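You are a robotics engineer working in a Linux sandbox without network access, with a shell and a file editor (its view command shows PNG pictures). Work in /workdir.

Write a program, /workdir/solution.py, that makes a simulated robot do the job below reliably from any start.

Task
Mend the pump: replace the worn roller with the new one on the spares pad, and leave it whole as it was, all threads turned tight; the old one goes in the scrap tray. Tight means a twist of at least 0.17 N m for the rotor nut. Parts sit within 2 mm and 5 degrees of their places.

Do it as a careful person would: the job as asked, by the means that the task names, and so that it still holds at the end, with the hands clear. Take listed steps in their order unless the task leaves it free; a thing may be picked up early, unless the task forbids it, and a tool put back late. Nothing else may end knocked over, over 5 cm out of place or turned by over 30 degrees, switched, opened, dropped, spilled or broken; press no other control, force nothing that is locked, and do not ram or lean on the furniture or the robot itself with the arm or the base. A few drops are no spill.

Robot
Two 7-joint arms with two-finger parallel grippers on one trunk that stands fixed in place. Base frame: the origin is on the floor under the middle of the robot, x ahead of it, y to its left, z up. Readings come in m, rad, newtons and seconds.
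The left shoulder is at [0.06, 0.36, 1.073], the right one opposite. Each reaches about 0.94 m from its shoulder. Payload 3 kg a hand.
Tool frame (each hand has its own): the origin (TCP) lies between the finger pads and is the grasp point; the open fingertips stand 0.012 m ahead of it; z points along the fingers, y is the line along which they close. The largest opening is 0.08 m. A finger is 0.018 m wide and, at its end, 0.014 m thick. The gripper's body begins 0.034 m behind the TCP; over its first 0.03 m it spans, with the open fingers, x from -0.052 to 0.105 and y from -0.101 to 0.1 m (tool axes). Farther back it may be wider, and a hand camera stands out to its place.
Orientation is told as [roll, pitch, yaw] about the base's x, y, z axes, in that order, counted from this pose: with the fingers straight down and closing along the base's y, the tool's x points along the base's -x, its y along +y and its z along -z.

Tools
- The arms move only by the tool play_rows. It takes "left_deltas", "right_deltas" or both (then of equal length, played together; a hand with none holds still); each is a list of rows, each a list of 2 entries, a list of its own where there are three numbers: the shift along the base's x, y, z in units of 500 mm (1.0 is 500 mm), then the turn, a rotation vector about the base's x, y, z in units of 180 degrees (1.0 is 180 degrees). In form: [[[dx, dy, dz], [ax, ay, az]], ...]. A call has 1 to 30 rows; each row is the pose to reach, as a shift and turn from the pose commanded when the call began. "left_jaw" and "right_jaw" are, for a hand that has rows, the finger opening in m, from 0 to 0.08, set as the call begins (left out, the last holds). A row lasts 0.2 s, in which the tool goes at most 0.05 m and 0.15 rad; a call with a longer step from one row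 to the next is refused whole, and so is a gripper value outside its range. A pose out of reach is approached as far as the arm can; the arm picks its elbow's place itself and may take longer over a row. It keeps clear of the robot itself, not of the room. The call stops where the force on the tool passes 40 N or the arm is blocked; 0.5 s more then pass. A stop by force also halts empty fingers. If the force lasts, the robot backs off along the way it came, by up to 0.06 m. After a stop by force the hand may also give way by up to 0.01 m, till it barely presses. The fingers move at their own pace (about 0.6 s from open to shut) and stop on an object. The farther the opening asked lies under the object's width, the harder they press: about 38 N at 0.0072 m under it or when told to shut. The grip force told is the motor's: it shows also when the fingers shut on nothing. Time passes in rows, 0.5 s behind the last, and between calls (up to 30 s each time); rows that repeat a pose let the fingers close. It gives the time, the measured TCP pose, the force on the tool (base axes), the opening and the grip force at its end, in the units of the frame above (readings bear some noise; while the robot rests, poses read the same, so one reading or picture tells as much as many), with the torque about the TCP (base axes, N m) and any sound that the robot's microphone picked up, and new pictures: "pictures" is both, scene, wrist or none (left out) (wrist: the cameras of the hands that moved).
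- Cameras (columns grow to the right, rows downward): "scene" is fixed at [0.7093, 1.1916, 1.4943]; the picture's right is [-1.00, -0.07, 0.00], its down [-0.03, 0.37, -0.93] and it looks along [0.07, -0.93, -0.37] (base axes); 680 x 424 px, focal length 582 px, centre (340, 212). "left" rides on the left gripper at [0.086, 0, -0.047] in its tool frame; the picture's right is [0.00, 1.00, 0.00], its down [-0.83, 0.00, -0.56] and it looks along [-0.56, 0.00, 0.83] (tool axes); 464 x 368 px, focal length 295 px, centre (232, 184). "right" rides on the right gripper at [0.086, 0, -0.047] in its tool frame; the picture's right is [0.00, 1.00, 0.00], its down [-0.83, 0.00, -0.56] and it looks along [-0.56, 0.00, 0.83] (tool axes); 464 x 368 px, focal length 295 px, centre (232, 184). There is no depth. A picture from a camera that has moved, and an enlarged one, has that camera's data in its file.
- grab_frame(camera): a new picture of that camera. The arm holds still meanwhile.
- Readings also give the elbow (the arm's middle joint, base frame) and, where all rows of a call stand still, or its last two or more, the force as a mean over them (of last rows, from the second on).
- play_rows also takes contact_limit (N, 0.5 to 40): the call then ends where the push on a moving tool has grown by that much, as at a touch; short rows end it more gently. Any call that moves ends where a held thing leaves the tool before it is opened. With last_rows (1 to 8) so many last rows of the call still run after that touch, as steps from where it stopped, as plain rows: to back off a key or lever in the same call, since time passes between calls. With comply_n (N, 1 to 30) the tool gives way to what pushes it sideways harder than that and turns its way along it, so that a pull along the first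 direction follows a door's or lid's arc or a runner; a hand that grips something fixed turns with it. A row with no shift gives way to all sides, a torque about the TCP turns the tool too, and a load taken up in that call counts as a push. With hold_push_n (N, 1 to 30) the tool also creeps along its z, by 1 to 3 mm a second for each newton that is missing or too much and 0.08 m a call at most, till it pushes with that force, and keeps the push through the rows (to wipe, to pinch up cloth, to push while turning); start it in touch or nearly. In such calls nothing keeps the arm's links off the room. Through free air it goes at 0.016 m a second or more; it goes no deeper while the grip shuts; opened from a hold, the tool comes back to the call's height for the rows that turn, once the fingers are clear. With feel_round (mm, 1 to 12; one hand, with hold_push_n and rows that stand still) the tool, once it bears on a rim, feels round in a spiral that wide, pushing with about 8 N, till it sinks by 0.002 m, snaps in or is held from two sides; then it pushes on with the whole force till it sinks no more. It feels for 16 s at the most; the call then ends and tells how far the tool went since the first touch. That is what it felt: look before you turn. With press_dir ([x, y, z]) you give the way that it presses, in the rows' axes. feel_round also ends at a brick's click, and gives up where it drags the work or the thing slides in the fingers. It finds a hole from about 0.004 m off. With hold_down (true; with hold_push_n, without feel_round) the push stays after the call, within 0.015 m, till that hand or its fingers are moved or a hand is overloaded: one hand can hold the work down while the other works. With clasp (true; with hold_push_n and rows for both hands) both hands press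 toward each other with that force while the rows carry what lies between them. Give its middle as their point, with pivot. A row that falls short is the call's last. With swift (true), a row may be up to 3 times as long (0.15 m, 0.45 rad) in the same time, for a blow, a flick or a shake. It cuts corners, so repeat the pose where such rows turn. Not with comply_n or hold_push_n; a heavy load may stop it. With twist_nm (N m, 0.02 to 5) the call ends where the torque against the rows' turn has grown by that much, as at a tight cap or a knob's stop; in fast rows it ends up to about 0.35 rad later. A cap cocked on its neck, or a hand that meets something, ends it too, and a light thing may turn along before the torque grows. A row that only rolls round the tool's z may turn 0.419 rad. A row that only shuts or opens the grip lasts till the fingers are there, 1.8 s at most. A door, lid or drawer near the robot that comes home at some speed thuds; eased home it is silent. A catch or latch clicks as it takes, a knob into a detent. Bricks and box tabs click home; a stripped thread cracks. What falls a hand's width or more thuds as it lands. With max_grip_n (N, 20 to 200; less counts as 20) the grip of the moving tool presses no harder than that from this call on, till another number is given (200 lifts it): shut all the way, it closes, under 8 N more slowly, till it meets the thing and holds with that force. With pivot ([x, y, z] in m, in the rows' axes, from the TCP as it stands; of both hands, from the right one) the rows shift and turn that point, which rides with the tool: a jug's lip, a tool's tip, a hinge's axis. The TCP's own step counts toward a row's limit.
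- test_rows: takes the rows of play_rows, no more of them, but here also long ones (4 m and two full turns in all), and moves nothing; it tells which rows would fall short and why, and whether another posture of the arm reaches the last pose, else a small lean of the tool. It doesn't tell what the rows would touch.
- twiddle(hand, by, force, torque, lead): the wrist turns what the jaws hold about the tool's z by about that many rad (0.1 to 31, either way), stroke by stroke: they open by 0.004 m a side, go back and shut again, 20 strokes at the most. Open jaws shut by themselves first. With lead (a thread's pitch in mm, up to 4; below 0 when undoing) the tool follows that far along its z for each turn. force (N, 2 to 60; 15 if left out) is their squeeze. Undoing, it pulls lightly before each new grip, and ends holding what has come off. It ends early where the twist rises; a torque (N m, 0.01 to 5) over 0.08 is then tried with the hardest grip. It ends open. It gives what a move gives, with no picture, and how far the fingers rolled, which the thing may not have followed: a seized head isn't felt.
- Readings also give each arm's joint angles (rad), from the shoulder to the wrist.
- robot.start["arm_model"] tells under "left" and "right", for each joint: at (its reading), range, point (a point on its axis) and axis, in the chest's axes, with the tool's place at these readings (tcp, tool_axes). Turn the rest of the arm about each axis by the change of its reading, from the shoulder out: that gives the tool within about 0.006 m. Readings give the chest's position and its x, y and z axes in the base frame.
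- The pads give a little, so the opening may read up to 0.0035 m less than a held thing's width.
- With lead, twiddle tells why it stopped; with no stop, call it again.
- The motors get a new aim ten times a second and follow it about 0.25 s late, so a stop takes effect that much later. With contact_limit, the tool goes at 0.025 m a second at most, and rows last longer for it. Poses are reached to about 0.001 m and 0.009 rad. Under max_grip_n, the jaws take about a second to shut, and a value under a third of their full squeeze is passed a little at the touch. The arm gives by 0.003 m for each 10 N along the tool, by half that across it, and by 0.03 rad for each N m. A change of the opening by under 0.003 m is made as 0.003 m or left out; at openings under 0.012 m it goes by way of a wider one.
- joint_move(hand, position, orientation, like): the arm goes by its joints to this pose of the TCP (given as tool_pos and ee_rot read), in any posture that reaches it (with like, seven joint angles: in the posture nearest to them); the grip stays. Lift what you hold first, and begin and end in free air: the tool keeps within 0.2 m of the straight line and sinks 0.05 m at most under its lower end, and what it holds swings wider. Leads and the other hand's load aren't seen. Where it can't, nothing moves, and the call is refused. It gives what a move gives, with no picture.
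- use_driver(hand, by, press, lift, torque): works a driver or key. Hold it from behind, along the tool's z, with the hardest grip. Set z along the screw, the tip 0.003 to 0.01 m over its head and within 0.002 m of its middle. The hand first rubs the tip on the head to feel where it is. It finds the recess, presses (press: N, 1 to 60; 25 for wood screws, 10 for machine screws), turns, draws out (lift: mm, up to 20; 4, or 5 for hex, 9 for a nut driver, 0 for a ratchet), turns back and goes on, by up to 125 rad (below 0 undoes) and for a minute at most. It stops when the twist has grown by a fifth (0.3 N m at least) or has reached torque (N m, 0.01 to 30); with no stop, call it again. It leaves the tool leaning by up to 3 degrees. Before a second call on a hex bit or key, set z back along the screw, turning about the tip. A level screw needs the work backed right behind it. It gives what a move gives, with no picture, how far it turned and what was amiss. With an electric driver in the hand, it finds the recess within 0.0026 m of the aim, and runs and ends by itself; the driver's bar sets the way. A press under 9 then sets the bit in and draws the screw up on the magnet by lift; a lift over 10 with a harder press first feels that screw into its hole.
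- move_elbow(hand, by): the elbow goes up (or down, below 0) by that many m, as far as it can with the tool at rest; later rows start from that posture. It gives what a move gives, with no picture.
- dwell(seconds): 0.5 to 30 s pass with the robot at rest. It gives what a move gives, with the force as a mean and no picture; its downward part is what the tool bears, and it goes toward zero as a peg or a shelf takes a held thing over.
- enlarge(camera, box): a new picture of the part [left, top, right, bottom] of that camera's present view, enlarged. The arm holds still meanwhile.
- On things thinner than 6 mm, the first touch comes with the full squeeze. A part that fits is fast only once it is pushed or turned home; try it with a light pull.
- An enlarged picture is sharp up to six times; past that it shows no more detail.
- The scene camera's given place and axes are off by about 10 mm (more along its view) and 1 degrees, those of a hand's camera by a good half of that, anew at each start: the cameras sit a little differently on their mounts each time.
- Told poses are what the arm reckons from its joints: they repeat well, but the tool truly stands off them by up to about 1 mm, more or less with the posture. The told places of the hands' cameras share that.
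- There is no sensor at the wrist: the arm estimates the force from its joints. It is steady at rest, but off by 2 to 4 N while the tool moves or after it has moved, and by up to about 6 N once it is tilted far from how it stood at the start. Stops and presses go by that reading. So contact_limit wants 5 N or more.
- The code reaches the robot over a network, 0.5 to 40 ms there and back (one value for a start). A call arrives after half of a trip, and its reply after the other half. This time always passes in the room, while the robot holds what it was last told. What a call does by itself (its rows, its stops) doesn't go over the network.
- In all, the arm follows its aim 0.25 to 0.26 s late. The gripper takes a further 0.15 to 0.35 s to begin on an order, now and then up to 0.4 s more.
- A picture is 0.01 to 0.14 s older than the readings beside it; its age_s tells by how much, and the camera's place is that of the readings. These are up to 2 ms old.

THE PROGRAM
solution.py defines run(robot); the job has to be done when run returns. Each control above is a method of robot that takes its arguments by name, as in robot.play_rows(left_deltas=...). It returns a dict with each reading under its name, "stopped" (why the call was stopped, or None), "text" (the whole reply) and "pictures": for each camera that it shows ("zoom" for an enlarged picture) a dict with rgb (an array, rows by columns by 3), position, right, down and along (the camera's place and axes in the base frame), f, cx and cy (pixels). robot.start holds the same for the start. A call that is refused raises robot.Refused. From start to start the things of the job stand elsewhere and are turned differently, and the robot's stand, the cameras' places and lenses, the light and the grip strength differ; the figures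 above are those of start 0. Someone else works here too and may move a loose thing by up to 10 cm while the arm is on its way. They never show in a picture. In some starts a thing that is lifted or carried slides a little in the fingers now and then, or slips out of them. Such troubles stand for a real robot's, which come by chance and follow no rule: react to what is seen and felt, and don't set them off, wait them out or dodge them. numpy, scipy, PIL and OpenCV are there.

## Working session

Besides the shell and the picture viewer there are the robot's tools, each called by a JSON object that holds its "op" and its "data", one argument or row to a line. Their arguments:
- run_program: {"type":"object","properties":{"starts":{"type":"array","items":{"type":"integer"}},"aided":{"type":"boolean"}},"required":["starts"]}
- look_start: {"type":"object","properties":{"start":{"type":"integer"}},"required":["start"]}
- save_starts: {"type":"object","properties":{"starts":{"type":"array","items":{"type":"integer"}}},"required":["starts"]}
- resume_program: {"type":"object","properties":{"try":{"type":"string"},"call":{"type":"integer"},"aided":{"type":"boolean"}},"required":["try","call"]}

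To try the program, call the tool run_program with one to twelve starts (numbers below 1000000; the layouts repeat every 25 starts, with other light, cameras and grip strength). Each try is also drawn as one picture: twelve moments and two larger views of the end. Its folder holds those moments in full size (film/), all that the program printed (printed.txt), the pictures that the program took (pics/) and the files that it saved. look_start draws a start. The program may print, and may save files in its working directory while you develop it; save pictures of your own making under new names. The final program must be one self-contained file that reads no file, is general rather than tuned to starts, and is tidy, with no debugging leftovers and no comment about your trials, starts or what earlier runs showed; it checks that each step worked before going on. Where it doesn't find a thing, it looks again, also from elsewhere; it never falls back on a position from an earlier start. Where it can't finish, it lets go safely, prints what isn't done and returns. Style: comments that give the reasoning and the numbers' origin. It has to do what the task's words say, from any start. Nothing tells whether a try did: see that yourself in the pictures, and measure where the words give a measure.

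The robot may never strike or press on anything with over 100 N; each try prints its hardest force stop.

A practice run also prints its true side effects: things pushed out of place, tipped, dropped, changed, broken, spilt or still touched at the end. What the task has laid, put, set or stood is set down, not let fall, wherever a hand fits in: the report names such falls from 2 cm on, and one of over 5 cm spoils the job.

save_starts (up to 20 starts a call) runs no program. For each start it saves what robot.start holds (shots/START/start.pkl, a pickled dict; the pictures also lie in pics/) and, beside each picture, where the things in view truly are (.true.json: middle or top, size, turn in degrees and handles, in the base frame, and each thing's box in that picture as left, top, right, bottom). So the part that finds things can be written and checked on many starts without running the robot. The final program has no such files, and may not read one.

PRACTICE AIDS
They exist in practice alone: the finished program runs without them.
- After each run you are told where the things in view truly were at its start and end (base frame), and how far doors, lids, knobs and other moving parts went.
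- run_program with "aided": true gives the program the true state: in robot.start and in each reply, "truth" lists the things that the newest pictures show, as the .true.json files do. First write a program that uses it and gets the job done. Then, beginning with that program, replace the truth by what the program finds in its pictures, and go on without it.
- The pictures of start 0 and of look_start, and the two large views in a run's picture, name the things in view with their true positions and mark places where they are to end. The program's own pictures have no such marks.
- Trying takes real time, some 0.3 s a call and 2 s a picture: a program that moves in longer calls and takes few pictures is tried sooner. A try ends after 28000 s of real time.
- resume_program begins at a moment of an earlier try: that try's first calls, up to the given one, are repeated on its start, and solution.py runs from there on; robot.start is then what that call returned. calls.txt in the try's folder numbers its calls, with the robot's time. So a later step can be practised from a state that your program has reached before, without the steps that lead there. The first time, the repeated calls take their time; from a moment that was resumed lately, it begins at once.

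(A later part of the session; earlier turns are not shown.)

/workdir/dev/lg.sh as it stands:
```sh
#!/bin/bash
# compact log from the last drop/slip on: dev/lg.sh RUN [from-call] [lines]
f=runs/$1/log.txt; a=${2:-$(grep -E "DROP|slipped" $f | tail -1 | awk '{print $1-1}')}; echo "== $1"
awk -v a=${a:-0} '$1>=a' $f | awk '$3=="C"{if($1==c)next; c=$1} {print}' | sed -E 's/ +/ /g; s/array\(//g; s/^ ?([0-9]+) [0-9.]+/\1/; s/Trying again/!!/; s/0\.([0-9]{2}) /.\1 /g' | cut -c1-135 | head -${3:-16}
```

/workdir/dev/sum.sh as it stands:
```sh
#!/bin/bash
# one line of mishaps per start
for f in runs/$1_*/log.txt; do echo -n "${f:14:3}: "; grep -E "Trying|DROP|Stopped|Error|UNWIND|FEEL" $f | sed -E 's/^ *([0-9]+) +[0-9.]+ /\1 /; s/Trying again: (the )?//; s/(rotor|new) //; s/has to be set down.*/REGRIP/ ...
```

{"op": "run_program", "data": {
  "starts": [175,178,179,182,183,184,185,186,187,188,189,190],
  "aided": true
}}

```text
start 175: the program ran to its end; ended at 622 s after 362 calls; force stops 0; side effects: none; picture: runs/030_start175/film.png
truly, at the start (base frame, m): roller middle [0.817, 0.144, 0.947], turned -90.0 degrees; roller middle [0.817, 0.096, 0.947], turned -90.0 degrees; roller middle [0.851, 0.29, 0.884], turned 70.0 degrees; rotor plate middle [0.796, 0.12, 0.969], turned -90.0 degrees; rotor nut middle [0.803, 0.12, 0.984], turned -90.0 degrees; pump guard middle [0.803, 0.12, 0.972], turned -90.0 degrees; worn roller middle [0.775, 0.12, 0.947], turned -90.0 degrees; scrap top [0.768, -0.08, 0.874], turned -90.0 degrees
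truly, at the end (base frame, m): roller middle [0.817, 0.144, 0.947], turned -90.0 degrees; roller middle [0.817, 0.096, 0.947], turned -90.0 degrees; roller middle [0.775, 0.12, 0.947], turned 49.0 degrees; rotor plate middle [0.796, 0.12, 0.969], turned -90.0 degrees; rotor nut middle [0.803, 0.12, 0.984], turned 169.0 degrees; pump guard middle [0.803, 0.12, 0.972], turned -90.0 degrees; worn roller middle [0.772, -0.08, 0.888], turned -90.0 degrees; scrap top [0.768, -0.08, 0.874], turned -90.0 degrees
truly, parts that move: left lab cupboard door turns from 0 (shut) to 108 (open) degrees: 0 at the start, 0 to 0 on the way, 0 at the end; right lab cupboard door turns from 0 (shut) to 108 (open) degrees: 0 at the start, 0 to 0 on the way, 0 at the end
The pump is mended.

start 178: the program ran to its end; ended at 591 s after 351 calls; force stops 0; side effects: none; picture: runs/030_start178/film.png
truly, at the start (base frame, m): roller middle [0.717, 0.144, 0.947], turned -90.0 degrees; roller middle [0.717, 0.096, 0.947], turned -90.0 degrees; roller middle [0.786, 0.242, 0.884], turned 120.0 degrees; rotor plate middle [0.696, 0.12, 0.969], turned -90.0 degrees; rotor nut middle [0.703, 0.12, 0.984], turned -90.0 degrees; pump guard middle [0.703, 0.12, 0.972], turned -90.0 degrees; worn roller middle [0.675, 0.12, 0.947], turned -90.0 degrees; scrap top [0.668, -0.08, 0.874], turned -90.0 degrees; scrap tray middle [0.668, -0.08, 0.882], turned -90.0 degrees; peristaltic pump middle [0.695, 0.12, 0.93], turned -90.0 degrees; spares pad middle [0.658, 0.3, 0.871], turned -90.0 degrees
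truly, at the end (base frame, m): roller middle [0.716, 0.144, 0.947], turned -90.0 degrees; roller middle [0.716, 0.096, 0.947], turned -90.0 degrees; roller middle [0.674, 0.12, 0.947], turned -150.0 degrees; rotor plate middle [0.695, 0.12, 0.969], turned -90.0 degrees; rotor nut middle [0.703, 0.12, 0.984], turned 168.0 degrees; pump guard middle [0.703, 0.12, 0.972], turned -91.0 degrees; worn roller middle [0.67, -0.081, 0.888], turned -78.0 degrees; scrap top [0.668, -0.08, 0.874], turned -90.0 degrees; spares pad middle [0.658, 0.3, 0.871], turned -90.0 degrees
truly, parts that move: left lab cupboard door turns from 0 (shut) to 108 (open) degrees: 0 at the start, 0 to 0 on the way, 0 at the end; right lab cupboard door turns from 0 (shut) to 108 (open) degrees: 0 at the start, 0 to 0 on the way, 0 at the end
The pump is mended.

start 179: the program ran to its end; ended at 590 s after 383 calls; force stops 0; side effects: none; picture: runs/030_start179/film.png
truly, at the start (base frame, m): roller middle [0.767, -0.006, 0.947], turned -90.0 degrees; roller middle [0.767, -0.054, 0.947], turned -90.0 degrees; roller middle [0.747, -0.146, 0.884], turned 105.0 degrees; rotor plate middle [0.746, -0.03, 0.969], turned -90.0 degrees; rotor nut middle [0.753, -0.03, 0.984], turned -90.0 degrees; pump guard middle [0.753, -0.03, 0.972], turned -90.0 degrees; worn roller middle [0.725, -0.03, 0.947], turned -90.0 degrees; scrap top [0.718, -0.23, 0.874], turned -90.0 degrees; scrap tray middle [0.718, -0.23, 0.882], turned -90.0 degrees; spares pad middle [0.708, 0.15, 0.871], turned -90.0 degrees
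truly, at the end (base frame, m): roller middle [0.767, -0.006, 0.947], turned -90.0 degrees; roller middle [0.725, -0.03, 0.947], turned 26.0 degrees; rotor plate middle [0.746, -0.03, 0.97], turned -90.0 degrees; rotor nut middle [0.778, -0.265, 0.877], turned 37.0 degrees; pump guard middle [0.799, -0.399, 0.922], turned -87.0 degrees; worn roller middle [0.719, -0.228, 0.888], turned -100.0 degrees; scrap top [0.716, -0.23, 0.874], turned -92.0 degrees; scrap tray middle [0.716, -0.23, 0.882], turned -92.0 degrees; peristaltic pump middle [0.745, -0.03, 0.93], turned -90.0 degrees; leaflet middle [0.991, -0.007, 1.003], turned -82.0 degrees; spares pad middle [0.708, 0.15, 0.871], turned -90.0 degrees
truly, parts that move: right lab cupboard door turns from 0 (shut) to 108 (open) degrees: 0 at the start, 0 to 0 on the way, 0 at the end
Stopped: the rotor nut did not come to rest where it should. Not done: refit and tighten the rotor nut; refit

start 182: the program ran to its end; ended at 703 s after 410 calls; force stops 0; side effects: none; picture: runs/030_start182/film.png
truly, at the start (base frame, m): roller middle [0.717, -0.006, 0.947], turned -90.0 degrees; roller middle [0.717, -0.054, 0.947], turned -90.0 degrees; roller middle [0.587, 0.105, 0.884], turned 175.0 degrees; rotor plate middle [0.696, -0.03, 0.969], turned -90.0 degrees; rotor nut middle [0.703, -0.03, 0.984], turned -90.0 degrees; pump guard middle [0.703, -0.03, 0.972], turned -90.0 degrees; worn roller middle [0.675, -0.03, 0.947], turned -90.0 degrees; scrap top [0.668, -0.23, 0.874], turned -90.0 degrees; spares pad middle [0.658, 0.15, 0.871], turned -90.0 degrees
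truly, at the end (base frame, m): roller middle [0.716, -0.006, 0.947], turned -91.0 degrees; roller middle [0.675, -0.03, 0.947], turned 175.0 degrees; rotor plate middle [0.696, -0.03, 0.969], turned -90.0 degrees; rotor nut middle [0.703, -0.03, 0.984], turned -5.0 degrees; pump guard middle [0.703, -0.03, 0.972], turned -83.0 degrees; worn roller middle [0.669, -0.23, 0.888], turned -88.0 degrees; scrap top [0.668, -0.23, 0.874], turned -90.0 degrees
truly, parts that move: left lab cupboard door turns from 0 (shut) to 108 (open) degrees: 0 at the start, 0 to 0 on the way, 0 at the end; right lab cupboard door turns from 0 (shut) to 108 (open) degrees: 0 at the start, 0 to 0 on the way, 0 at the end
The pump is mended.

start 183: the program ran to its end; ended at 452 s after 260 calls; force stops 0; side effects: none; picture: runs/030_start183/film.png
truly, at the start (base frame, m): roller middle [0.717, -0.056, 0.947], turned -90.0 degrees; roller middle [0.717, -0.104, 0.947], turned -90.0 degrees; roller middle [0.584, -0.061, 0.884], turned -66.0 degrees; rotor plate middle [0.696, -0.08, 0.969], turned -90.0 degrees; rotor nut middle [0.703, -0.08, 0.984], turned -90.0 degrees; pump guard middle [0.703, -0.08, 0.972], turned -90.0 degrees; worn roller middle [0.675, -0.08, 0.947], turned -90.0 degrees; scrap top [0.668, -0.28, 0.874], turned -90.0 degrees; scrap tray middle [0.668, -0.28, 0.882], turned -90.0 degrees; spares pad middle [0.658, 0.1, 0.871], turned -90.0 degrees
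truly, at the end (base frame, m): roller middle [0.717, -0.056, 0.947], turned -90.0 degrees; roller middle [0.717, -0.104, 0.947], turned -90.0 degrees; roller middle [0.584, -0.061, 0.884], turned -66.0 degrees; rotor plate middle [0.661, 0.098, 0.881], turned -91.0 degrees; rotor nut middle [0.749, -0.281, 0.877], turned -43.0 degrees; pump guard middle [0.659, -0.44, 0.922], turned -90.0 degrees; worn roller middle [0.669, -0.282, 0.888], turned -150.0 degrees; scrap top [0.668, -0.28, 0.874], turned -90.0 degrees; scrap tray middle [0.668, -0.28, 0.882], turned -90.0 degrees
truly, parts that move: right lab cupboard door turns from 0 (shut) to 108 (open) degrees: 0 at the start, 0 to 0 on the way, 0 at the end; left lab cupboard door turns from 0 (shut) to 108 (open) degrees: 0 at the start, 0 to 0 on the way, 0 at the end
Stopped: the new roller is not to be found. Not done: fit the new roller; refit the rotor plate; refit and tig

start 184: the program ran to its end; ended at 657 s after 394 calls; force stops 0; side effects: none; picture: runs/030_start184/film.png
truly, at the start (base frame, m): roller middle [0.717, 0.094, 0.947], turned -90.0 degrees; roller middle [0.717, 0.046, 0.947], turned -90.0 degrees; roller middle [0.715, 0.347, 0.884], turned -115.0 degrees; rotor plate middle [0.696, 0.07, 0.969], turned -90.0 degrees; rotor nut middle [0.703, 0.07, 0.984], turned -90.0 degrees; pump guard middle [0.703, 0.07, 0.972], turned -90.0 degrees; worn roller middle [0.675, 0.07, 0.947], turned -90.0 degrees; scrap top [0.668, -0.13, 0.874], turned -90.0 degrees; scrap tray middle [0.668, -0.13, 0.882], turned -90.0 degrees; peristaltic pump middle [0.695, 0.07, 0.93], turned -90.0 degrees
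truly, at the end (base frame, m): roller middle [0.717, 0.094, 0.947], turned -90.0 degrees; roller middle [0.675, 0.07, 0.947], turned -28.0 degrees; rotor plate middle [0.696, 0.07, 0.969], turned -90.0 degrees; rotor nut middle [0.703, 0.07, 0.984], turned -140.0 degrees; pump guard middle [0.703, 0.07, 0.972], turned -90.0 degrees; worn roller middle [0.67, -0.132, 0.888], turned -91.0 degrees; scrap top [0.668, -0.13, 0.874], turned -90.0 degrees
truly, parts that move: left lab cupboard door turns from 0 (shut) to 108 (open) degrees: 0 at the start, 0 to 0 on the way, 0 at the end; right lab cupboard door turns from 0 (shut) to 108 (open) degrees: 0 at the start, 0 to 0 on the way, 0 at the end
The pump is mended.

start 185: the program ran to its end; ended at 598 s after 356 calls; force stops 0; side effects: none; picture: runs/030_start185/film.png
truly, at the start (base frame, m): roller middle [0.717, 0.044, 0.947], turned -90.0 degrees; roller middle [0.717, -0.004, 0.947], turned -90.0 degrees; roller middle [0.606, 0.219, 0.886], turned -72.0 degrees; rotor plate middle [0.696, 0.02, 0.969], turned -90.0 degrees; rotor nut middle [0.703, 0.02, 0.984], turned -90.0 degrees; pump guard middle [0.703, 0.02, 0.972], turned -90.0 degrees; worn roller middle [0.675, 0.02, 0.947], turned -90.0 degrees; scrap top [0.668, -0.18, 0.874], turned -90.0 degrees; spares pad middle [0.649, 0.196, 0.871], turned -97.0 degrees; scrap tray middle [0.668, -0.18, 0.882], turned -90.0 degrees; peristaltic pump middle [0.695, 0.02, 0.93], turned -90.0 degrees
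truly, at the end (base frame, m): roller middle [0.717, 0.044, 0.947], turned -90.0 degrees; roller middle [0.675, 0.02, 0.947], turned -73.0 degrees; rotor plate middle [0.695, 0.02, 0.969], turned -90.0 degrees; rotor nut middle [0.703, 0.02, 0.984], turned 177.0 degrees; pump guard middle [0.703, 0.02, 0.972], turned -89.0 degrees; worn roller middle [0.671, -0.179, 0.888], turned -90.0 degrees; scrap top [0.669, -0.18, 0.874], turned -90.0 degrees
truly, parts that move: left lab cupboard door turns from 0 (shut) to 108 (open) degrees: 0 at the start, 0 to 0 on the way, 0 at the end; right lab cupboard door turns from 0 (shut) to 108 (open) degrees: 0 at the start, 0 to 0 on the way, 0 at the end
The pump is mended.

start 186: the program ran to its end; ended at 681 s after 407 calls; force stops 0; side effects: none; picture: runs/030_start186/film.png
truly, at the start (base frame, m): roller middle [0.767, -0.006, 0.947], turned -90.0 degrees; roller middle [0.767, -0.054, 0.947], turned -90.0 degrees; roller middle [0.696, 0.078, 0.884], turned 15.0 degrees; rotor plate middle [0.746, -0.03, 0.969], turned -90.0 degrees; rotor nut middle [0.753, -0.03, 0.984], turned -90.0 degrees; pump guard middle [0.753, -0.03, 0.972], turned -90.0 degrees; worn roller middle [0.725, -0.03, 0.947], turned -90.0 degrees; scrap top [0.718, -0.23, 0.874], turned -90.0 degrees; scrap tray middle [0.718, -0.23, 0.882], turned -90.0 degrees; spares pad middle [0.708, 0.15, 0.871], turned -90.0 degrees
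truly, at the end (base frame, m): roller middle [0.766, -0.006, 0.947], turned -89.0 degrees; roller middle [0.767, -0.054, 0.947], turned -89.0 degrees; roller middle [0.725, -0.031, 0.947], turned 76.0 degrees; rotor plate middle [0.746, -0.031, 0.969], turned -89.0 degrees; rotor nut middle [0.753, -0.03, 0.984], turned 97.0 degrees; pump guard middle [0.753, -0.03, 0.972], turned -89.0 degrees; worn roller middle [0.72, -0.23, 0.888], turned -112.0 degrees; scrap top [0.719, -0.23, 0.874], turned -90.0 degrees
truly, parts that move: right lab cupboard door turns from 0 (shut) to 108 (open) degrees: 0 at the start, 0 to 0 on the way, 0 at the end; left lab cupboard door turns from 0 (shut) to 108 (open) degrees: 0 at the start, 0 to 0 on the way, 0 at the end
The pump is mended.

start 187: the program ran to its end; ended at 591 s after 358 calls; force stops 0; side effects: none; picture: runs/030_start187/film.png
truly, at the start (base frame, m): roller middle [0.717, -0.056, 0.947], turned -90.0 degrees; roller middle [0.717, -0.104, 0.947], turned -90.0 degrees; roller middle [0.722, 0.083, 0.884], turned -35.0 degrees; rotor plate middle [0.696, -0.08, 0.969], turned -90.0 degrees; rotor nut middle [0.703, -0.08, 0.984], turned -90.0 degrees; pump guard middle [0.703, -0.08, 0.972], turned -90.0 degrees; worn roller middle [0.675, -0.08, 0.947], turned -90.0 degrees; scrap top [0.668, -0.28, 0.874], turned -90.0 degrees; scrap tray middle [0.668, -0.28, 0.882], turned -90.0 degrees; spares pad middle [0.658, 0.1, 0.871], turned -90.0 degrees
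truly, at the end (base frame, m): roller middle [0.717, -0.056, 0.947], turned -90.0 degrees; roller middle [0.717, -0.104, 0.947], turned -90.0 degrees; roller middle [0.675, -0.08, 0.947], turned -75.0 degrees; rotor plate middle [0.696, -0.08, 0.969], turned -90.0 degrees; rotor nut middle [0.703, -0.08, 0.984], turned 161.0 degrees; pump guard middle [0.703, -0.08, 0.972], turned -91.0 degrees; worn roller middle [0.67, -0.279, 0.888], turned -90.0 degrees; scrap top [0.668, -0.28, 0.874], turned -90.0 degrees; scrap tray middle [0.668, -0.28, 0.882], turned -90.0 degrees
truly, parts that move: left lab cupboard door turns from 0 (shut) to 108 (open) degrees: 0 at the start, 0 to 0 on the way, 0 at the end; right lab cupboard door turns from 0 (shut) to 108 (open) degrees: 0 at the start, 0 to 0 on the way, 0 at the end
The pump is mended.

start 188: the program ran to its end; ended at 625 s after 373 calls; force stops 0; side effects: none; picture: runs/030_start188/film.png
truly, at the start (base frame, m): roller middle [0.717, -0.056, 0.947], turned -90.0 degrees; roller middle [0.717, -0.104, 0.947], turned -90.0 degrees; roller middle [0.745, 0.088, 0.884], turned -171.0 degrees; rotor plate middle [0.696, -0.08, 0.969], turned -90.0 degrees; rotor nut middle [0.703, -0.08, 0.984], turned -90.0 degrees; pump guard middle [0.703, -0.08, 0.972], turned -90.0 degrees; worn roller middle [0.675, -0.08, 0.947], turned -90.0 degrees; scrap top [0.668, -0.28, 0.874], turned -90.0 degrees; spares pad middle [0.658, 0.1, 0.871], turned -90.0 degrees; scrap tray middle [0.668, -0.28, 0.882], turned -90.0 degrees; peristaltic pump middle [0.695, -0.08, 0.93], turned -90.0 degrees; leaflet middle [0.942, 0.021, 1.003], turned -101.0 degrees
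truly, at the end (base frame, m): roller middle [0.717, -0.056, 0.947], turned -90.0 degrees; roller middle [0.717, -0.104, 0.947], turned -90.0 degrees; roller middle [0.675, -0.08, 0.947], turned 159.0 degrees; rotor plate middle [0.696, -0.08, 0.969], turned -90.0 degrees; rotor nut middle [0.703, -0.08, 0.984], turned 156.0 degrees; pump guard middle [0.703, -0.08, 0.972], turned -90.0 degrees; worn roller middle [0.669, -0.28, 0.888], turned -70.0 degrees; scrap top [0.669, -0.28, 0.874], turned -90.0 degrees; scrap tray middle [0.669, -0.28, 0.882], turned -90.0 degrees
truly, parts that move: left lab cupboard door turns from 0 (shut) to 108 (open) degrees: 0 at the start, 0 to 0 on the way, 0 at the end; right lab cupboard door turns from 0 (shut) to 108 (open) degrees: 0 at the start, 0 to 0 on the way, 0 at the end
The pump is mended.

start 189: the program ran to its end; ended at 634 s after 380 calls; force stops 0; side effects: none; picture: runs/030_start189/film.png
truly, at the start (base frame, m): roller middle [0.717, 0.144, 0.947], turned -90.0 degrees; roller middle [0.761, 0.404, 0.884], turned -140.0 degrees; rotor plate middle [0.696, 0.12, 0.969], turned -90.0 degrees; rotor nut middle [0.703, 0.12, 0.984], turned -90.0 degrees; pump guard middle [0.703, 0.12, 0.972], turned -90.0 degrees; worn roller middle [0.675, 0.12, 0.947], turned -90.0 degrees; scrap top [0.668, -0.08, 0.874], turned -90.0 degrees; scrap tray middle [0.668, -0.08, 0.882], turned -90.0 degrees; spares pad middle [0.658, 0.3, 0.871], turned -90.0 degrees; peristaltic pump middle [0.695, 0.12, 0.93], turned -90.0 degrees
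truly, at the end (base frame, m): roller middle [0.717, 0.144, 0.947], turned -90.0 degrees; roller middle [0.717, 0.096, 0.947], turned -90.0 degrees; rotor plate middle [0.696, 0.12, 0.969], turned -90.0 degrees; rotor nut middle [0.703, 0.12, 0.984], turned 176.0 degrees; pump guard middle [0.703, 0.12, 0.972], turned -91.0 degrees; worn roller middle [0.671, -0.082, 0.888], turned -89.0 degrees; scrap top [0.668, -0.08, 0.874], turned -90.0 degrees; spares pad middle [0.658, 0.3, 0.871], turned -90.0 degrees
truly, parts that move: left lab cupboard door turns from 0 (shut) to 108 (open) degrees: 0 at the start, 0 to 0 on the way, 0 at the end; right lab cupboard door turns from 0 (shut) to 108 (open) degrees: 0 at the start, 0 to 0 on the way, 0 at the end
The pump is mended.

start 190: the program ran to its end; ended at 625 s after 379 calls; force stops 0; side effects: none; picture: runs/030_start190/film.png
truly, at the start (base frame, m): roller middle [0.717, 0.144, 0.947], turned -90.0 degrees; roller middle [0.717, 0.096, 0.947], turned -90.0 degrees; roller middle [0.613, 0.391, 0.884], turned -53.0 degrees; rotor plate middle [0.696, 0.12, 0.969], turned -90.0 degrees; rotor nut middle [0.703, 0.12, 0.984], turned -90.0 degrees; pump guard middle [0.703, 0.12, 0.972], turned -90.0 degrees; worn roller middle [0.675, 0.12, 0.947], turned -90.0 degrees; scrap top [0.668, -0.08, 0.874], turned -90.0 degrees; scrap tray middle [0.668, -0.08, 0.882], turned -90.0 degrees; spares pad middle [0.658, 0.3, 0.871], turned -90.0 degrees; peristaltic pump middle [0.695, 0.12, 0.93], turned -90.0 degrees
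truly, at the end (base frame, m): roller middle [0.717, 0.144, 0.947], turned -90.0 degrees; roller middle [0.675, 0.12, 0.947], turned -53.0 degrees; rotor plate middle [0.695, 0.12, 0.969], turned -90.0 degrees; rotor nut middle [0.703, 0.12, 0.984], turned 171.0 degrees; pump guard middle [0.703, 0.12, 0.972], turned -90.0 degrees; worn roller middle [0.671, -0.081, 0.888], turned -89.0 degrees; scrap top [0.668, -0.08, 0.874], turned -90.0 degrees; spares pad middle [0.658, 0.3, 0.871], turned -90.0 degrees
truly, parts that move: left lab cupboard door turns from 0 (shut) to 108 (open) degrees: 0 at the start, 0 to 0 on the way, 0 at the end; right lab cupboard door turns from 0 (shut) to 108 (open) degrees: 0 at the start, 0 to 0 on the way, 0 at the end
The pump is mended.
```

```bash
cd /workdir; dev/sum.sh 030
```

```text
175: 45 pump is not quite where it was;
178: 
179: 236 nut SLIP;252 nut MOVED;277 nut did not come to rest where it should;289 nut did not come to rest where it should;299 nut did not come to rest where it should;307 nut did not come to rest where it should;319 nut did not come to rest where it should;331 nut did not come to rest where it should;343 nut did not come to rest where it should;355 nut did not come to rest where it should;367 nut did not come to rest where it should;379 nut did not come to rest where it should;379 Stopped: the nut did not come to rest where it;
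182: 46 guard SLIP;203 FEEL stopped in row 8 (right hand): it sank an;375 guard stopped 33 mm short of its seat;
183: 258 Stopped: the roller is not to be found. Not do;
184: 177 roller REGRIP;252 nut MOVED;
185: 
186: 45 guard SLIP;136 nut SLIP;
187: 
188: 177 roller REGRIP;
189: 181 roller REGRIP;
190: 183 FEEL stopped in row 8 (left hand): it sank and;336 guard MOVED;
```

```bash
cd /workdir; dev/lg.sh 030_start179 236 22;  dev/lg.sh 030_start183 34 3; dev/lg.sh 030_start183 160 22 | grep -v " true "; dev/lg.sh 030_start182 358 7; grep -B1 -A1 FEEL runs/030_*/log.txt | cut -c12- | sed 's/stopped in.*one//' | cut -c1-90
```

```text
== 030_start179
236 !!: the rotor nut slipped out of the fingers.
244 C rotor nut [ 0.674 -0.379 0.871] 0.37
248 E rotor nut 81:23/84:29 ([ 0.676 , -0.3801, 0.8784]), [ 0., 0., -1.]))
248 true [0.675, -0.381, 0.877] tilt 180 yaw 35.0 ok
248 P rotor nut [ 0.667 -0.379 0.887] [175. 45. 0.] cost 3.20 3.20
252 M rotor nut [ 0.6758 -0.3803 0.8854] d[-0.2 -0.1] yaw 2.048 q0.37
252 !!: the rotor nut is no longer where it was.
257 E rotor nut 80:24/87:29 ([ 0.676 , -0.3801, 0.8784]), [ 0., 0., -1.]))
257 true [0.675, -0.381, 0.877] tilt 180 yaw 35.0 ok
257 P rotor nut [ 0.668 -0.379 0.887] [175. 45. 0.] cost 3.20 3.20
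261 M rotor nut [ 0.6756 -0.3802 0.8854] d[-0.4 -0.1] yaw 2.048 q0.50
267 P rotor nut [ 0.834 -0.225 0.885] [40. 0. 0.] cost .34 0.34
267 P rotor nut [ 0.852 -0.225 0.895] [ 0. -35. 0.] cost 4.22 4.62
277 !!: the rotor nut did not come to rest where it should.
278 P rotor nut [ 0.834 -0.225 0.885] [40. 0. 0.] cost .34 0.34
278 P rotor nut [ 0.852 -0.225 0.895] [ 0. -35. 0.] cost 4.22 4.62
289 !!: the rotor nut did not come to rest where it should.
290 P rotor nut [ 0.834 -0.234 0.885] [-80. 0. 0.] cost .37 0.37
290 P rotor nut [ 0.849 -0.262 0.896] [-70. -30. 0.] cost 4.42 4.62
299 !!: the rotor nut did not come to rest where it should.
300 P rotor nut [ 0.834 -0.234 0.885] [-80. 0. 0.] cost .37 0.37
300 P rotor nut [ 0.849 -0.262 0.896] [-70. -30. 0.] cost 4.42 4.62
== 030_start183
34 P guard [ 0.843 -0.355 0.967] [0. 0. 0.] cost .33 0.33
34 P rotor plate [0.658 0.098 0.892] [10. 0. 0.] cost .18 0.18
34 P rotor nut [ 0.742 -0.271 0.884] [0. 0. 0.] cost .20 0.20
== 030_start183
164 E worn roller 60:20 59:22 37:15 55:22 51:21 56:18 ([ 0.6677, -0.2825, 0.8879]), [0., 0., 1.]))
166 M rotor [ 0.7024 -0.0809 0.9329] d[-1.1 -0.2] yaw -0.006 q0.81
170 E new roller 25:2 42:8 32:6 30:8 18:4 29:4 False
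177 C new roller [ 0.699 -0.091 0.965] 0.21
181 E new roller 28:17 27:18 35:17 27:13 33:16 46:17 False
185 E new roller 56:23 65:24 33:17 29:16 33:16 41:19 ([ 0.716 , -0.0562, 0.9449]), [-0.02, 0. , 1. ]))
190 E new roller 24:6 38:10 35:8 28:10 23:10 35:11 False
194 E new roller 34:11 29:13 26:12 20:12 32:13 31:13 False
198 E new roller 35:7 34:7 28:7 20:5 24:4 35:9 False
212 C new roller [ 0.692 -0.027 .92 ] 0.44
216 E new roller 29:11 29:12 43:14 43:14 30:12 43:15 False
222 E new roller 18:10 0:13 33:12 0:13 0:12 0:11 False
226 E new roller 37:12 30:12 31:14 32:13 20:10 39:14 False
== 030_start182
359 E guard 62:17 69:18 ([ 0.848 , -0.3198, 0.9246]), [-0.09, -0.09, 0.99]))
359 true [0.845, -0.324, 0.922] tilt 0 yaw -89.0 ok
359 P guard [ 0.844 -0.324 0.969] [-0. -5. 5.] cost .28 0.28
362 M guard [ 0.8514 -0.3171 0.873 ] d[-1.2 -2.1] yaw 0.000 q0.50
375 L guard 33.8 33.4
375 !!: the guard stopped 33 mm short of its seat.
376 P guard [ 0.843 -0.316 0.968] [0. 0. 0.] cost .32 0.32
art182/log.txt-202 335.7 L new roller 31.4 31.2
art182/log.txt:203 341.3 FEEL  [ 0.00208998  0.00097358 -0.0021    ]
art182/log.txt-209 351.9 G new roller 0.9619 None

art190/log.txt-182 306.2 L new roller 33.0 32.1
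art190/log.txt:183 309.6 FEEL  [-0.0007436   0.00121268  0.0003    ]
art190/log.txt-189 320.1 G new roller 0.9608 None
```

```bash
cd /workdir; wc -l dev/sol.py; sed -n 1,420p dev/sol.py
```

```text
1336 dev/sol.py
"""Replace the worn roller of a peristaltic pump."""
from contextlib import suppress
from dataclasses import dataclass, field
from itertools import combinations
from typing import NamedTuple

import cv2
import numpy as np
from scipy.optimize import least_squares
from scipy.spatial.transform import Rotation

UP = np.array([0.0, 0.0, 1.0])
USUAL_BENCH = 0.87
FINGERTIP, PAD_MIDDLE, STAND_OFF = 0.012, 0.007, 0.038
ARM_LENGTH, WRIST_OFFSET, HAND_LENGTH = 0.719, 0.088, 0.207
PITCH, THREAD_TURNS = 0.001, 6
SHAFT_TOP, PIN_TOP, TRACK_TOP = 0.120, 0.097, 0.080
TRAY_FLOOR, TRAY_RIM, PAD_TOP = 0.004, 0.025, 0.003
PLATE_SPAN = 0.066
JAW_MARGIN = 0.01
MATCH = 0.45
THIRD = 2 * np.pi / 3
FLIP = Rotation.from_euler("x", np.pi)


class Stuck(Exception):
    """The job cannot go on."""


class Mishap(Exception):
    """A step went wrong in a way that another attempt may mend."""


class Crowded(Mishap):
    """There is no room for the hand at a part."""

    def __init__(self, part):
        super().__init__(f"there is no room for the hand at the {part.name}")
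        self.part = part


class Bumped(Mishap):
    """The hand met something on its way."""


class Slipped(Mishap):
    """The held part left the fingers."""


# ---------------------------------------------------------------- geometry

def about_z(angle):
    return Rotation.from_rotvec(np.multiply.outer(angle, UP))


def towards(angle):
    return np.stack([np.cos(angle), np.sin(angle), 0 * angle], axis=-1)


def wrap(angle, period=2 * np.pi):
    return (angle + period / 2) % period - period / 2


def distance(a, b):
    return np.linalg.norm(np.asarray(a)[..., :2] - np.asarray(b)[..., :2], axis=-1)


def lean_and_yaw(attitude):
    *_, z, w = attitude.as_quat()
    yaw = wrap(2 * np.arctan2(z, w))
    return (attitude * about_z(-yaw)).as_rotvec(), yaw


def pairings(*choices):
    return [values.ravel() for values in np.meshgrid(*choices, indexing="ij")]


# ---------------------------------------------------------------- the parts

def rim(points, outward, face, convex):
    end = np.broadcast_to(face * UP, points.shape)
    return np.c_[points, np.cross(UP, outward), end, outward if convex else end, np.zeros(len(points))].reshape(-1, 4, 13)


def circle(radius, z, face, middle=0, convex=True, arcs=12):
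    outward = towards(np.linspace(0, 2 * np.pi, 4 * arcs, endpoint=False))
    return rim(middle + radius * outward + z * UP, outward, face, convex)


def hole(radius, z, face, middle=0):
    return circle(radius, z, face, middle, convex=False, arcs=6)


def cylinder(radius, bottom, top):
    heights = np.linspace(bottom, top, 2 + 4 * round((top - bottom) / 0.004))[1:-1]
    flanks = [[*(z * UP), *(side * UP), *UP, *-UP, radius] for side in (1, -1) for z in heights]
    return np.concatenate([circle(radius, bottom, -1), circle(radius, top, 1), np.reshape(flanks, (-1, 4, 13))])


def rounded_triangle(corners, radius, z, face):
    rims = []
    for corner, following in zip(corners, np.roll(corners, -1, axis=0)):
        outward = towards(np.arctan2(corner[1], corner[0]) + np.linspace(-THIRD / 2, THIRD / 2, 16))
        rims.append(rim(corner + (radius - 0.0004) * outward + z * UP, outward, face, True))
        side = np.linspace(corner, following, 24) + radius * outward[-1] + z * UP
        rims.append(rim(side, np.tile(outward[-1], (24, 1)), face, True))
    return np.concatenate(rims)


PINS = 0.028 * towards(np.pi + np.arange(3) * THIRD)
KNOB_RIMS = np.concatenate([circle(0.014, 0.104, 1), circle(0.014, 0.099, -1), circle(0.011, 0.082, -1)])
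NUT_RIMS = np.concatenate([cylinder(0.0122, 0.004, 0.014), hole(0.0033, 0.014, 1), hole(0.0033, 0, -1),
                           hole(0.0082, 0, -1)])
PLATE_RIMS = np.concatenate([rounded_triangle(PINS, 0.012, 0.005, 1), rounded_triangle(PINS, 0.012, 0, -1),
                             circle(0.013, 0.016, 1, convex=False), hole(0.0033, 0.016, 1), hole(0.0033, 0, -1),
                             *(hole(0.003, z, face, pin) for pin in PINS for z, face in ((0.005, 1), (0, -1)))])
ROLLER_RIMS = np.concatenate([cylinder(0.0104, 0, 0.028), hole(0.003, 0.028, 1), hole(0.003, 0, -1)])
ROTOR_RIMS = np.concatenate([circle(0.038, 0, 1, arcs=24), *(circle(0.0104, 0.028, 1, pin) for pin in PINS[1:])])

BLACK = ((-0.14, 0.24), (-0.2, 0.35), (-9, -0.55))
PALE = ((-0.15, 0.14), (-0.17, 0.2), (-1.3, 9))
BRASS = ((0.1, 0.7), (0.97, 9), (-9, 9))
BLUE = ((-0.75, -0.1), (-0.8, -0.18), (-9, 9))
BROWN = ((0.18, 0.68), (0.33, 0.97), (-9, 9))
RED = ((0.72, 9), (-0.25, 0.7), (-9, 9))
GREEN = ((-9, -0.4), (0.08, 0.55), (-9, 9))


@dataclass(eq=False)
class Part:
    name: str
    rims: np.ndarray
    radius: float
    height: float
    seat: float
    colour: tuple
    blob: tuple
    entry: float = 0.0
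    diameter: float = 0.0
    grip_height: float = 0.0
    keyed: bool = False
    tumbles: bool = False
    place: np.ndarray = field(default_factory=lambda: np.zeros(3))
    attitude: Rotation = field(default_factory=Rotation.identity)
    spot: np.ndarray = None

    @property
    def axis(self):
        return self.attitude.apply(UP)

    @property
    def yaw(self):
        return lean_and_yaw(self.attitude)[1]

    @property
    def face_down(self):
        return self.keyed and self.axis[2] < -0.3

    @property
    def width(self):
        return PLATE_SPAN if self.face_down else self.diameter

    @property
    def middle(self):
        return self.place + self.axis * self.height / 2

    @property
    def top(self):
        return self.middle[2] + self.half_height(self.axis)

    def half_height(self, axis):
        return self.height / 2 * abs(axis[..., 2]) + self.radius * np.hypot(axis[..., 0], axis[..., 1])

    def put(self, middle, attitude):
        self.place, self.attitude = middle - attitude.apply(UP) * self.height / 2, attitude


@dataclass
class Grip:
    middle: np.ndarray
    attitude: Rotation

    @property
    def straight(self):
        return self.attitude.apply(UP)[2] > 0.999


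# ---------------------------------------------------------------- pictures

def blur(image, sigma):
    return cv2.GaussianBlur(image, (0, 0), sigma)


def ramp(value, low, high):
    return np.clip((value - low) / (high - low), 0, 1).astype(np.float32)


class Grid:
    def __init__(self, middle, size, cell):
        self.cell = cell
        self.corner = np.asarray(middle)[:2] - np.asarray(size) / 2
        self.shape = (round(size[0] / cell), round(size[1] / cell))

    def place(self, cells):
        return self.corner + np.asarray(cells) * self.cell

    def places(self):
        return self.place(np.moveaxis(np.indices(self.shape), 0, -1))

    def peak(self, image):
        return self.place(np.unravel_index(image.argmax(), self.shape))

    def read(self, image, places):
        cells = np.clip(np.rint((places[..., :2] - self.corner) / self.cell).astype(int), 0, np.array(self.shape) - 1)
        return image[cells[..., 0], cells[..., 1]]

    def disc(self, radius):
        return cv2.getStructuringElement(cv2.MORPH_ELLIPSE, (2 * round(radius / self.cell) + 1,) * 2)

    def ring_mean(self, image, inner, outer):
        half = int(outer / self.cell)
        radius = np.hypot(*np.mgrid[-half:half + 1, -half:half + 1]) * self.cell
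        ring = ((radius >= inner) & (radius <= outer)).astype(np.float32)
        return cv2.filter2D(image, -1, ring / ring.sum())

    def swell(self, image, margin):
        return cv2.dilate(np.float32(image), self.disc(margin))

    def room(self, blocked):
        return cv2.distanceTransform(np.uint8(~blocked), cv2.DIST_L2, 5) * self.cell


class Camera:
    def __init__(self):
        self.mount = np.zeros(6)
        self.white = None


class View:
    def __init__(self, picture, camera):
        self.camera, self.f = camera, picture["f"]
        self.centre = np.array([picture["cx"], picture["cy"]]) - 0.5
        self.told_place = np.array(picture["position"], float)
        self.told_axes = Rotation.from_matrix(np.column_stack([picture[k] for k in ("right", "down", "along")]))
        self.clear_rows = int(self.centre[1] + 0.22 * self.f)
        rgb = np.float32(picture["rgb"])
        if camera.white is None:
            camera.white = np.median(rgb[:self.clear_rows], axis=(0, 1))
        self.balanced = rgb / camera.white
        self.colour = np.log(0.85 * self.balanced + 0.15)
        self.grey = self.colour.mean(axis=2)
        self.masks = {}

    def mask(self, colour):
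        if colour not in self.masks:
            red, green, blue = cv2.split(np.log(blur(self.balanced, np.sqrt(self.f / 300)) + 0.05))
            self.masks[colour] = np.min([ramp(np.minimum(value - low, high - value), -0.05, 0.05) for value, (low, high)
                                         in zip((red - green, green - blue, (red + green + blue) / 3), colour)], axis=0)
        return self.masks[colour]

    def pose(self):
        shift, turn = np.split(self.camera.mount, 2)
        return self.told_place + self.told_axes.apply(shift), (self.told_axes * Rotation.from_rotvec(turn)).as_matrix()

    def project(self, points):
        place, axes = self.pose()
        local = (points - place) @ axes
        return self.centre + self.f * local[..., :2] / np.maximum(local[..., 2:], 1e-3)

    def on_level(self, pixels, z):
        place, axes = self.pose()
        rays = np.c_[(pixels - self.centre) / self.f, np.ones(len(pixels))] @ axes.T
        return place[:2] + rays[:, :2] * (z - place[2]) / rays[:, 2:]

    def from_above(self, image, grid, z):
        place, axes = self.pose()
        lens = np.array([[self.f, 0, self.centre[0]], [0, self.f, self.centre[1]], [0, 0, 1]])
        plane = np.column_stack([(0, grid.cell, 0), (grid.cell, 0, 0), np.r_[grid.corner, z] - place])
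        return cv2.warpPerspective(image[:self.clear_rows], lens @ axes.T @ plane, grid.shape[::-1],
                                   flags=cv2.INTER_LINEAR | cv2.WARP_INVERSE_MAP)

    def covers(self, grid, z, margin):
        seen = self.from_above(np.ones_like(self.grey), grid, z)
        return cv2.erode(seen, grid.disc(margin)) > 0.99


def grain(view, grid, z):
    flat = view.from_above(view.grey, grid, z)
    fine = blur(flat, 0.8) - blur(flat, 3)
    return view.covers(grid, z, 0.005) * fine / np.sqrt(blur(fine ** 2, 5) + 1e-4)


def match_patches(first, second, reach, half=16):
    found, wide = [], half + reach
    for row in range(wide, first.shape[0] - wide, 24):
        for col in range(wide, first.shape[1] - wide, 24):
            patch = np.s_[row - half:row + half, col - half:col + half]
            if not (first[patch].all() and second[patch].all()):
                continue
            window = second[row - wide:row + wide, col - wide:col + wide]
            fit = cv2.matchTemplate(window, first[patch], cv2.TM_CCOEFF_NORMED)
            _, best, _, (j, i) = cv2.minMaxLoc(fit)
            if best < 0.55 or not (0 < i < 2 * reach and 0 < j < 2 * reach):
                continue
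            before, after = np.array([fit[i - 1, j], fit[i, j - 1]]), np.array([fit[i + 1, j], fit[i, j + 1]])
            sharpness = 2 * best - before - after
            if sharpness.min() > 0.04:
                found.append([(row, col), (row + i - reach, col + j - reach) + (after - before) / (2 * sharpness)])
    return np.reshape(found, (-1, 2, 2))


def calibrate(views, grid, bench):
    camera = views[0].camera
    for reach in (30, 20, 4):
        pairs = []
        for (a, grain_a), (b, grain_b) in combinations([(view, grain(view, grid, bench)) for view in views], 2):
            places = np.insert(grid.place(match_patches(grain_a, grain_b, reach)), 2, bench, axis=2)
            pairs.append((a, a.project(places[:, 0]), b, b.project(places[:, 1])))
        weights = np.concatenate([np.full((len(in_a), 1), np.sqrt(4 / (len(in_a) + 12))) for _, in_a, _, _ in pairs])

        def misfit(mount):
            camera.mount = mount
            gaps = np.concatenate([a.on_level(in_a, bench) - b.on_level(in_b, bench) for a, in_a, b, in_b in pairs])
            return np.r_[(weights * np.arcsinh(gaps / 0.0005)).ravel(), mount / 0.006]

        camera.mount = least_squares(misfit, camera.mount, x_scale=0.01, method="lm").x
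    return len(weights) > 150


def bare_bench(views, grid, z):
    agreement = np.zeros(grid.shape, np.float32)
    for a, b in combinations([grain(view, grid, z) for view in views], 2):
        energy = np.sqrt((blur(a * a, 4) + 0.05) * (blur(b * b, 4) + 0.05))
        for shift in ((0, 0), (0, 1), (1, 0), (0, -1), (-1, 0)):
            agreement = np.maximum(agreement, blur(a * np.roll(b, shift, (0, 1)), 4) / energy)
    bare = cv2.morphologyEx(np.uint8(blur(agreement, 2) > 0.62), cv2.MORPH_CLOSE, grid.disc(0.004))
    return cv2.morphologyEx(bare, cv2.MORPH_OPEN, grid.disc(0.012)) > 0


def mean_over_views(views, grid, z, score):
    seen = [view.covers(grid, z, 0.012) for view in views]
    return np.sum([covered * score(view) for view, covered in zip(views, seen)], axis=0) / (np.sum(seen, axis=0) + 0.5)


def coloured_patch(views, grid, z, colour):
    share = mean_over_views(views, grid, z, lambda view: view.from_above(view.mask(colour), grid, z))
    mask = cv2.morphologyEx(np.uint8(share > 0.4), cv2.MORPH_OPEN, grid.disc(0.004))
    outlines = [cv2.convexHull(outline) for outline in cv2.findContours(mask, cv2.RETR_EXTERNAL, cv2.CHAIN_APPROX_SIMPLE)[0]]
    return cv2.drawContours(0 * mask, sorted(outlines, key=cv2.contourArea)[-1:], -1, 1, cv2.FILLED) > 0


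def likeness(views, grid, part, foot):
    level, face, *around = part.blob

    def score(view):
        image = view.from_above(view.mask(part.colour) * (1 + view.grey * (part.colour is PALE)), grid, foot + level)
        return grid.ring_mean(image, *face) - np.max([grid.ring_mean(image, *ring) for ring in around], axis=0)

    return mean_over_views(views, grid, foot + level, score)


def novelty(earlier, grid, z):
    def score(view):
        change = view.from_above(view.colour, grid, z) - earlier[view].from_above(earlier[view].colour, grid, z)
        change = np.linalg.norm(blur(change, 0.7) - blur(change, 8), axis=2)
        change = change / (change + 0.15)
        return grid.ring_mean(change, 0, 0.01) - grid.ring_mean(change, 0.024, 0.032)

    return mean_over_views(list(earlier), grid, z, score)


def pump_likeness(views, grid, z):
    total = 0
    for view in views:
        blue = view.mask(BLUE)
        dark = ramp(-blur(view.grey, 1), 0.1, 0.4) * (1 - blue)
        total += (grid.ring_mean(view.from_above(blue, grid, z), 0, 0.032)
                  * grid.ring_mean(view.from_above(dark, grid, z - 0.02), 0.046, 0.06))
    return total / len(views)


def contrast(view, part, places, turns, gap, offset=0.0):
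    eye, axes = view.pose()
    turns, places = np.float32(axes.T @ turns).swapaxes(0, 1), np.float32((places - eye) @ axes).T[..., None, None]
    rims = np.float32(part.rims.T)
    points, along = np.tensordot(turns, rims[0:3], 1) + places, np.tensordot(turns, rims[3:6], 1)
    facing = [np.sum(np.tensordot(turns, normal[:, 1], 1) * points[:, :, 1], axis=0) <= 0 for normal in (rims[6:9], rims[9:12])]
    across = np.array([points[i - 2] * along[i - 1] - points[i - 1] * along[i - 2] for i in range(3)])
    length = np.sqrt(np.sum(across ** 2, axis=0)) + 1e-9
    image = blur(np.dstack([view.colour, view.mask(part.colour)]), max(0.7, 0.6 * gap * view.f / np.linalg.norm(places[:, 0])))
    sides = []
    for shift in (offset - gap, offset + gap):
        x, y, z = (points + across * ((rims[12] + float(shift)) / length)).reshape(3, len(length), -1)
        pixels = (float(centre) + value * (view.f / z) for centre, value in zip(view.centre, (x, y)))
        seen = cv2.remap(image, *pixels, cv2.INTER_LINEAR, borderValue=(np.nan,) * 4)
        sides.append(seen.reshape(*length.shape, 4).mean(axis=1))
    step = np.sqrt((sides[1] - sides[0]) ** 2 @ np.float32((1, 1, 1, 0.25)))
    shown = (facing[0] | facing[1]) * length[:, 1] / np.linalg.norm(points[:, :, 1], axis=0)
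    return np.nan_to_num([step, np.maximum(sides[0][..., 3], sides[1][..., 3]), shown])


class Fit(NamedTuple):
    match: float
    evidence: float
    place: np.ndarray
    attitude: Rotation


def fit(views, part, place, attitude, doubts):
    random = np.random.default_rng(0)
    spread = np.diag(doubts)[np.flatnonzero(doubts)]
    pivot = part.rims[..., 2].mean() * UP
    size = np.abs(part.rims[..., :3] - pivot).max()

    def posed(trials):
        changes = trials @ spread
        turns = (attitude * Rotation.from_rotvec(changes[:, 3:])).as_matrix()
        return place + attitude.apply(pivot) + changes[:, :3] - turns @ pivot, turns

    def contrasts(*arguments):
```

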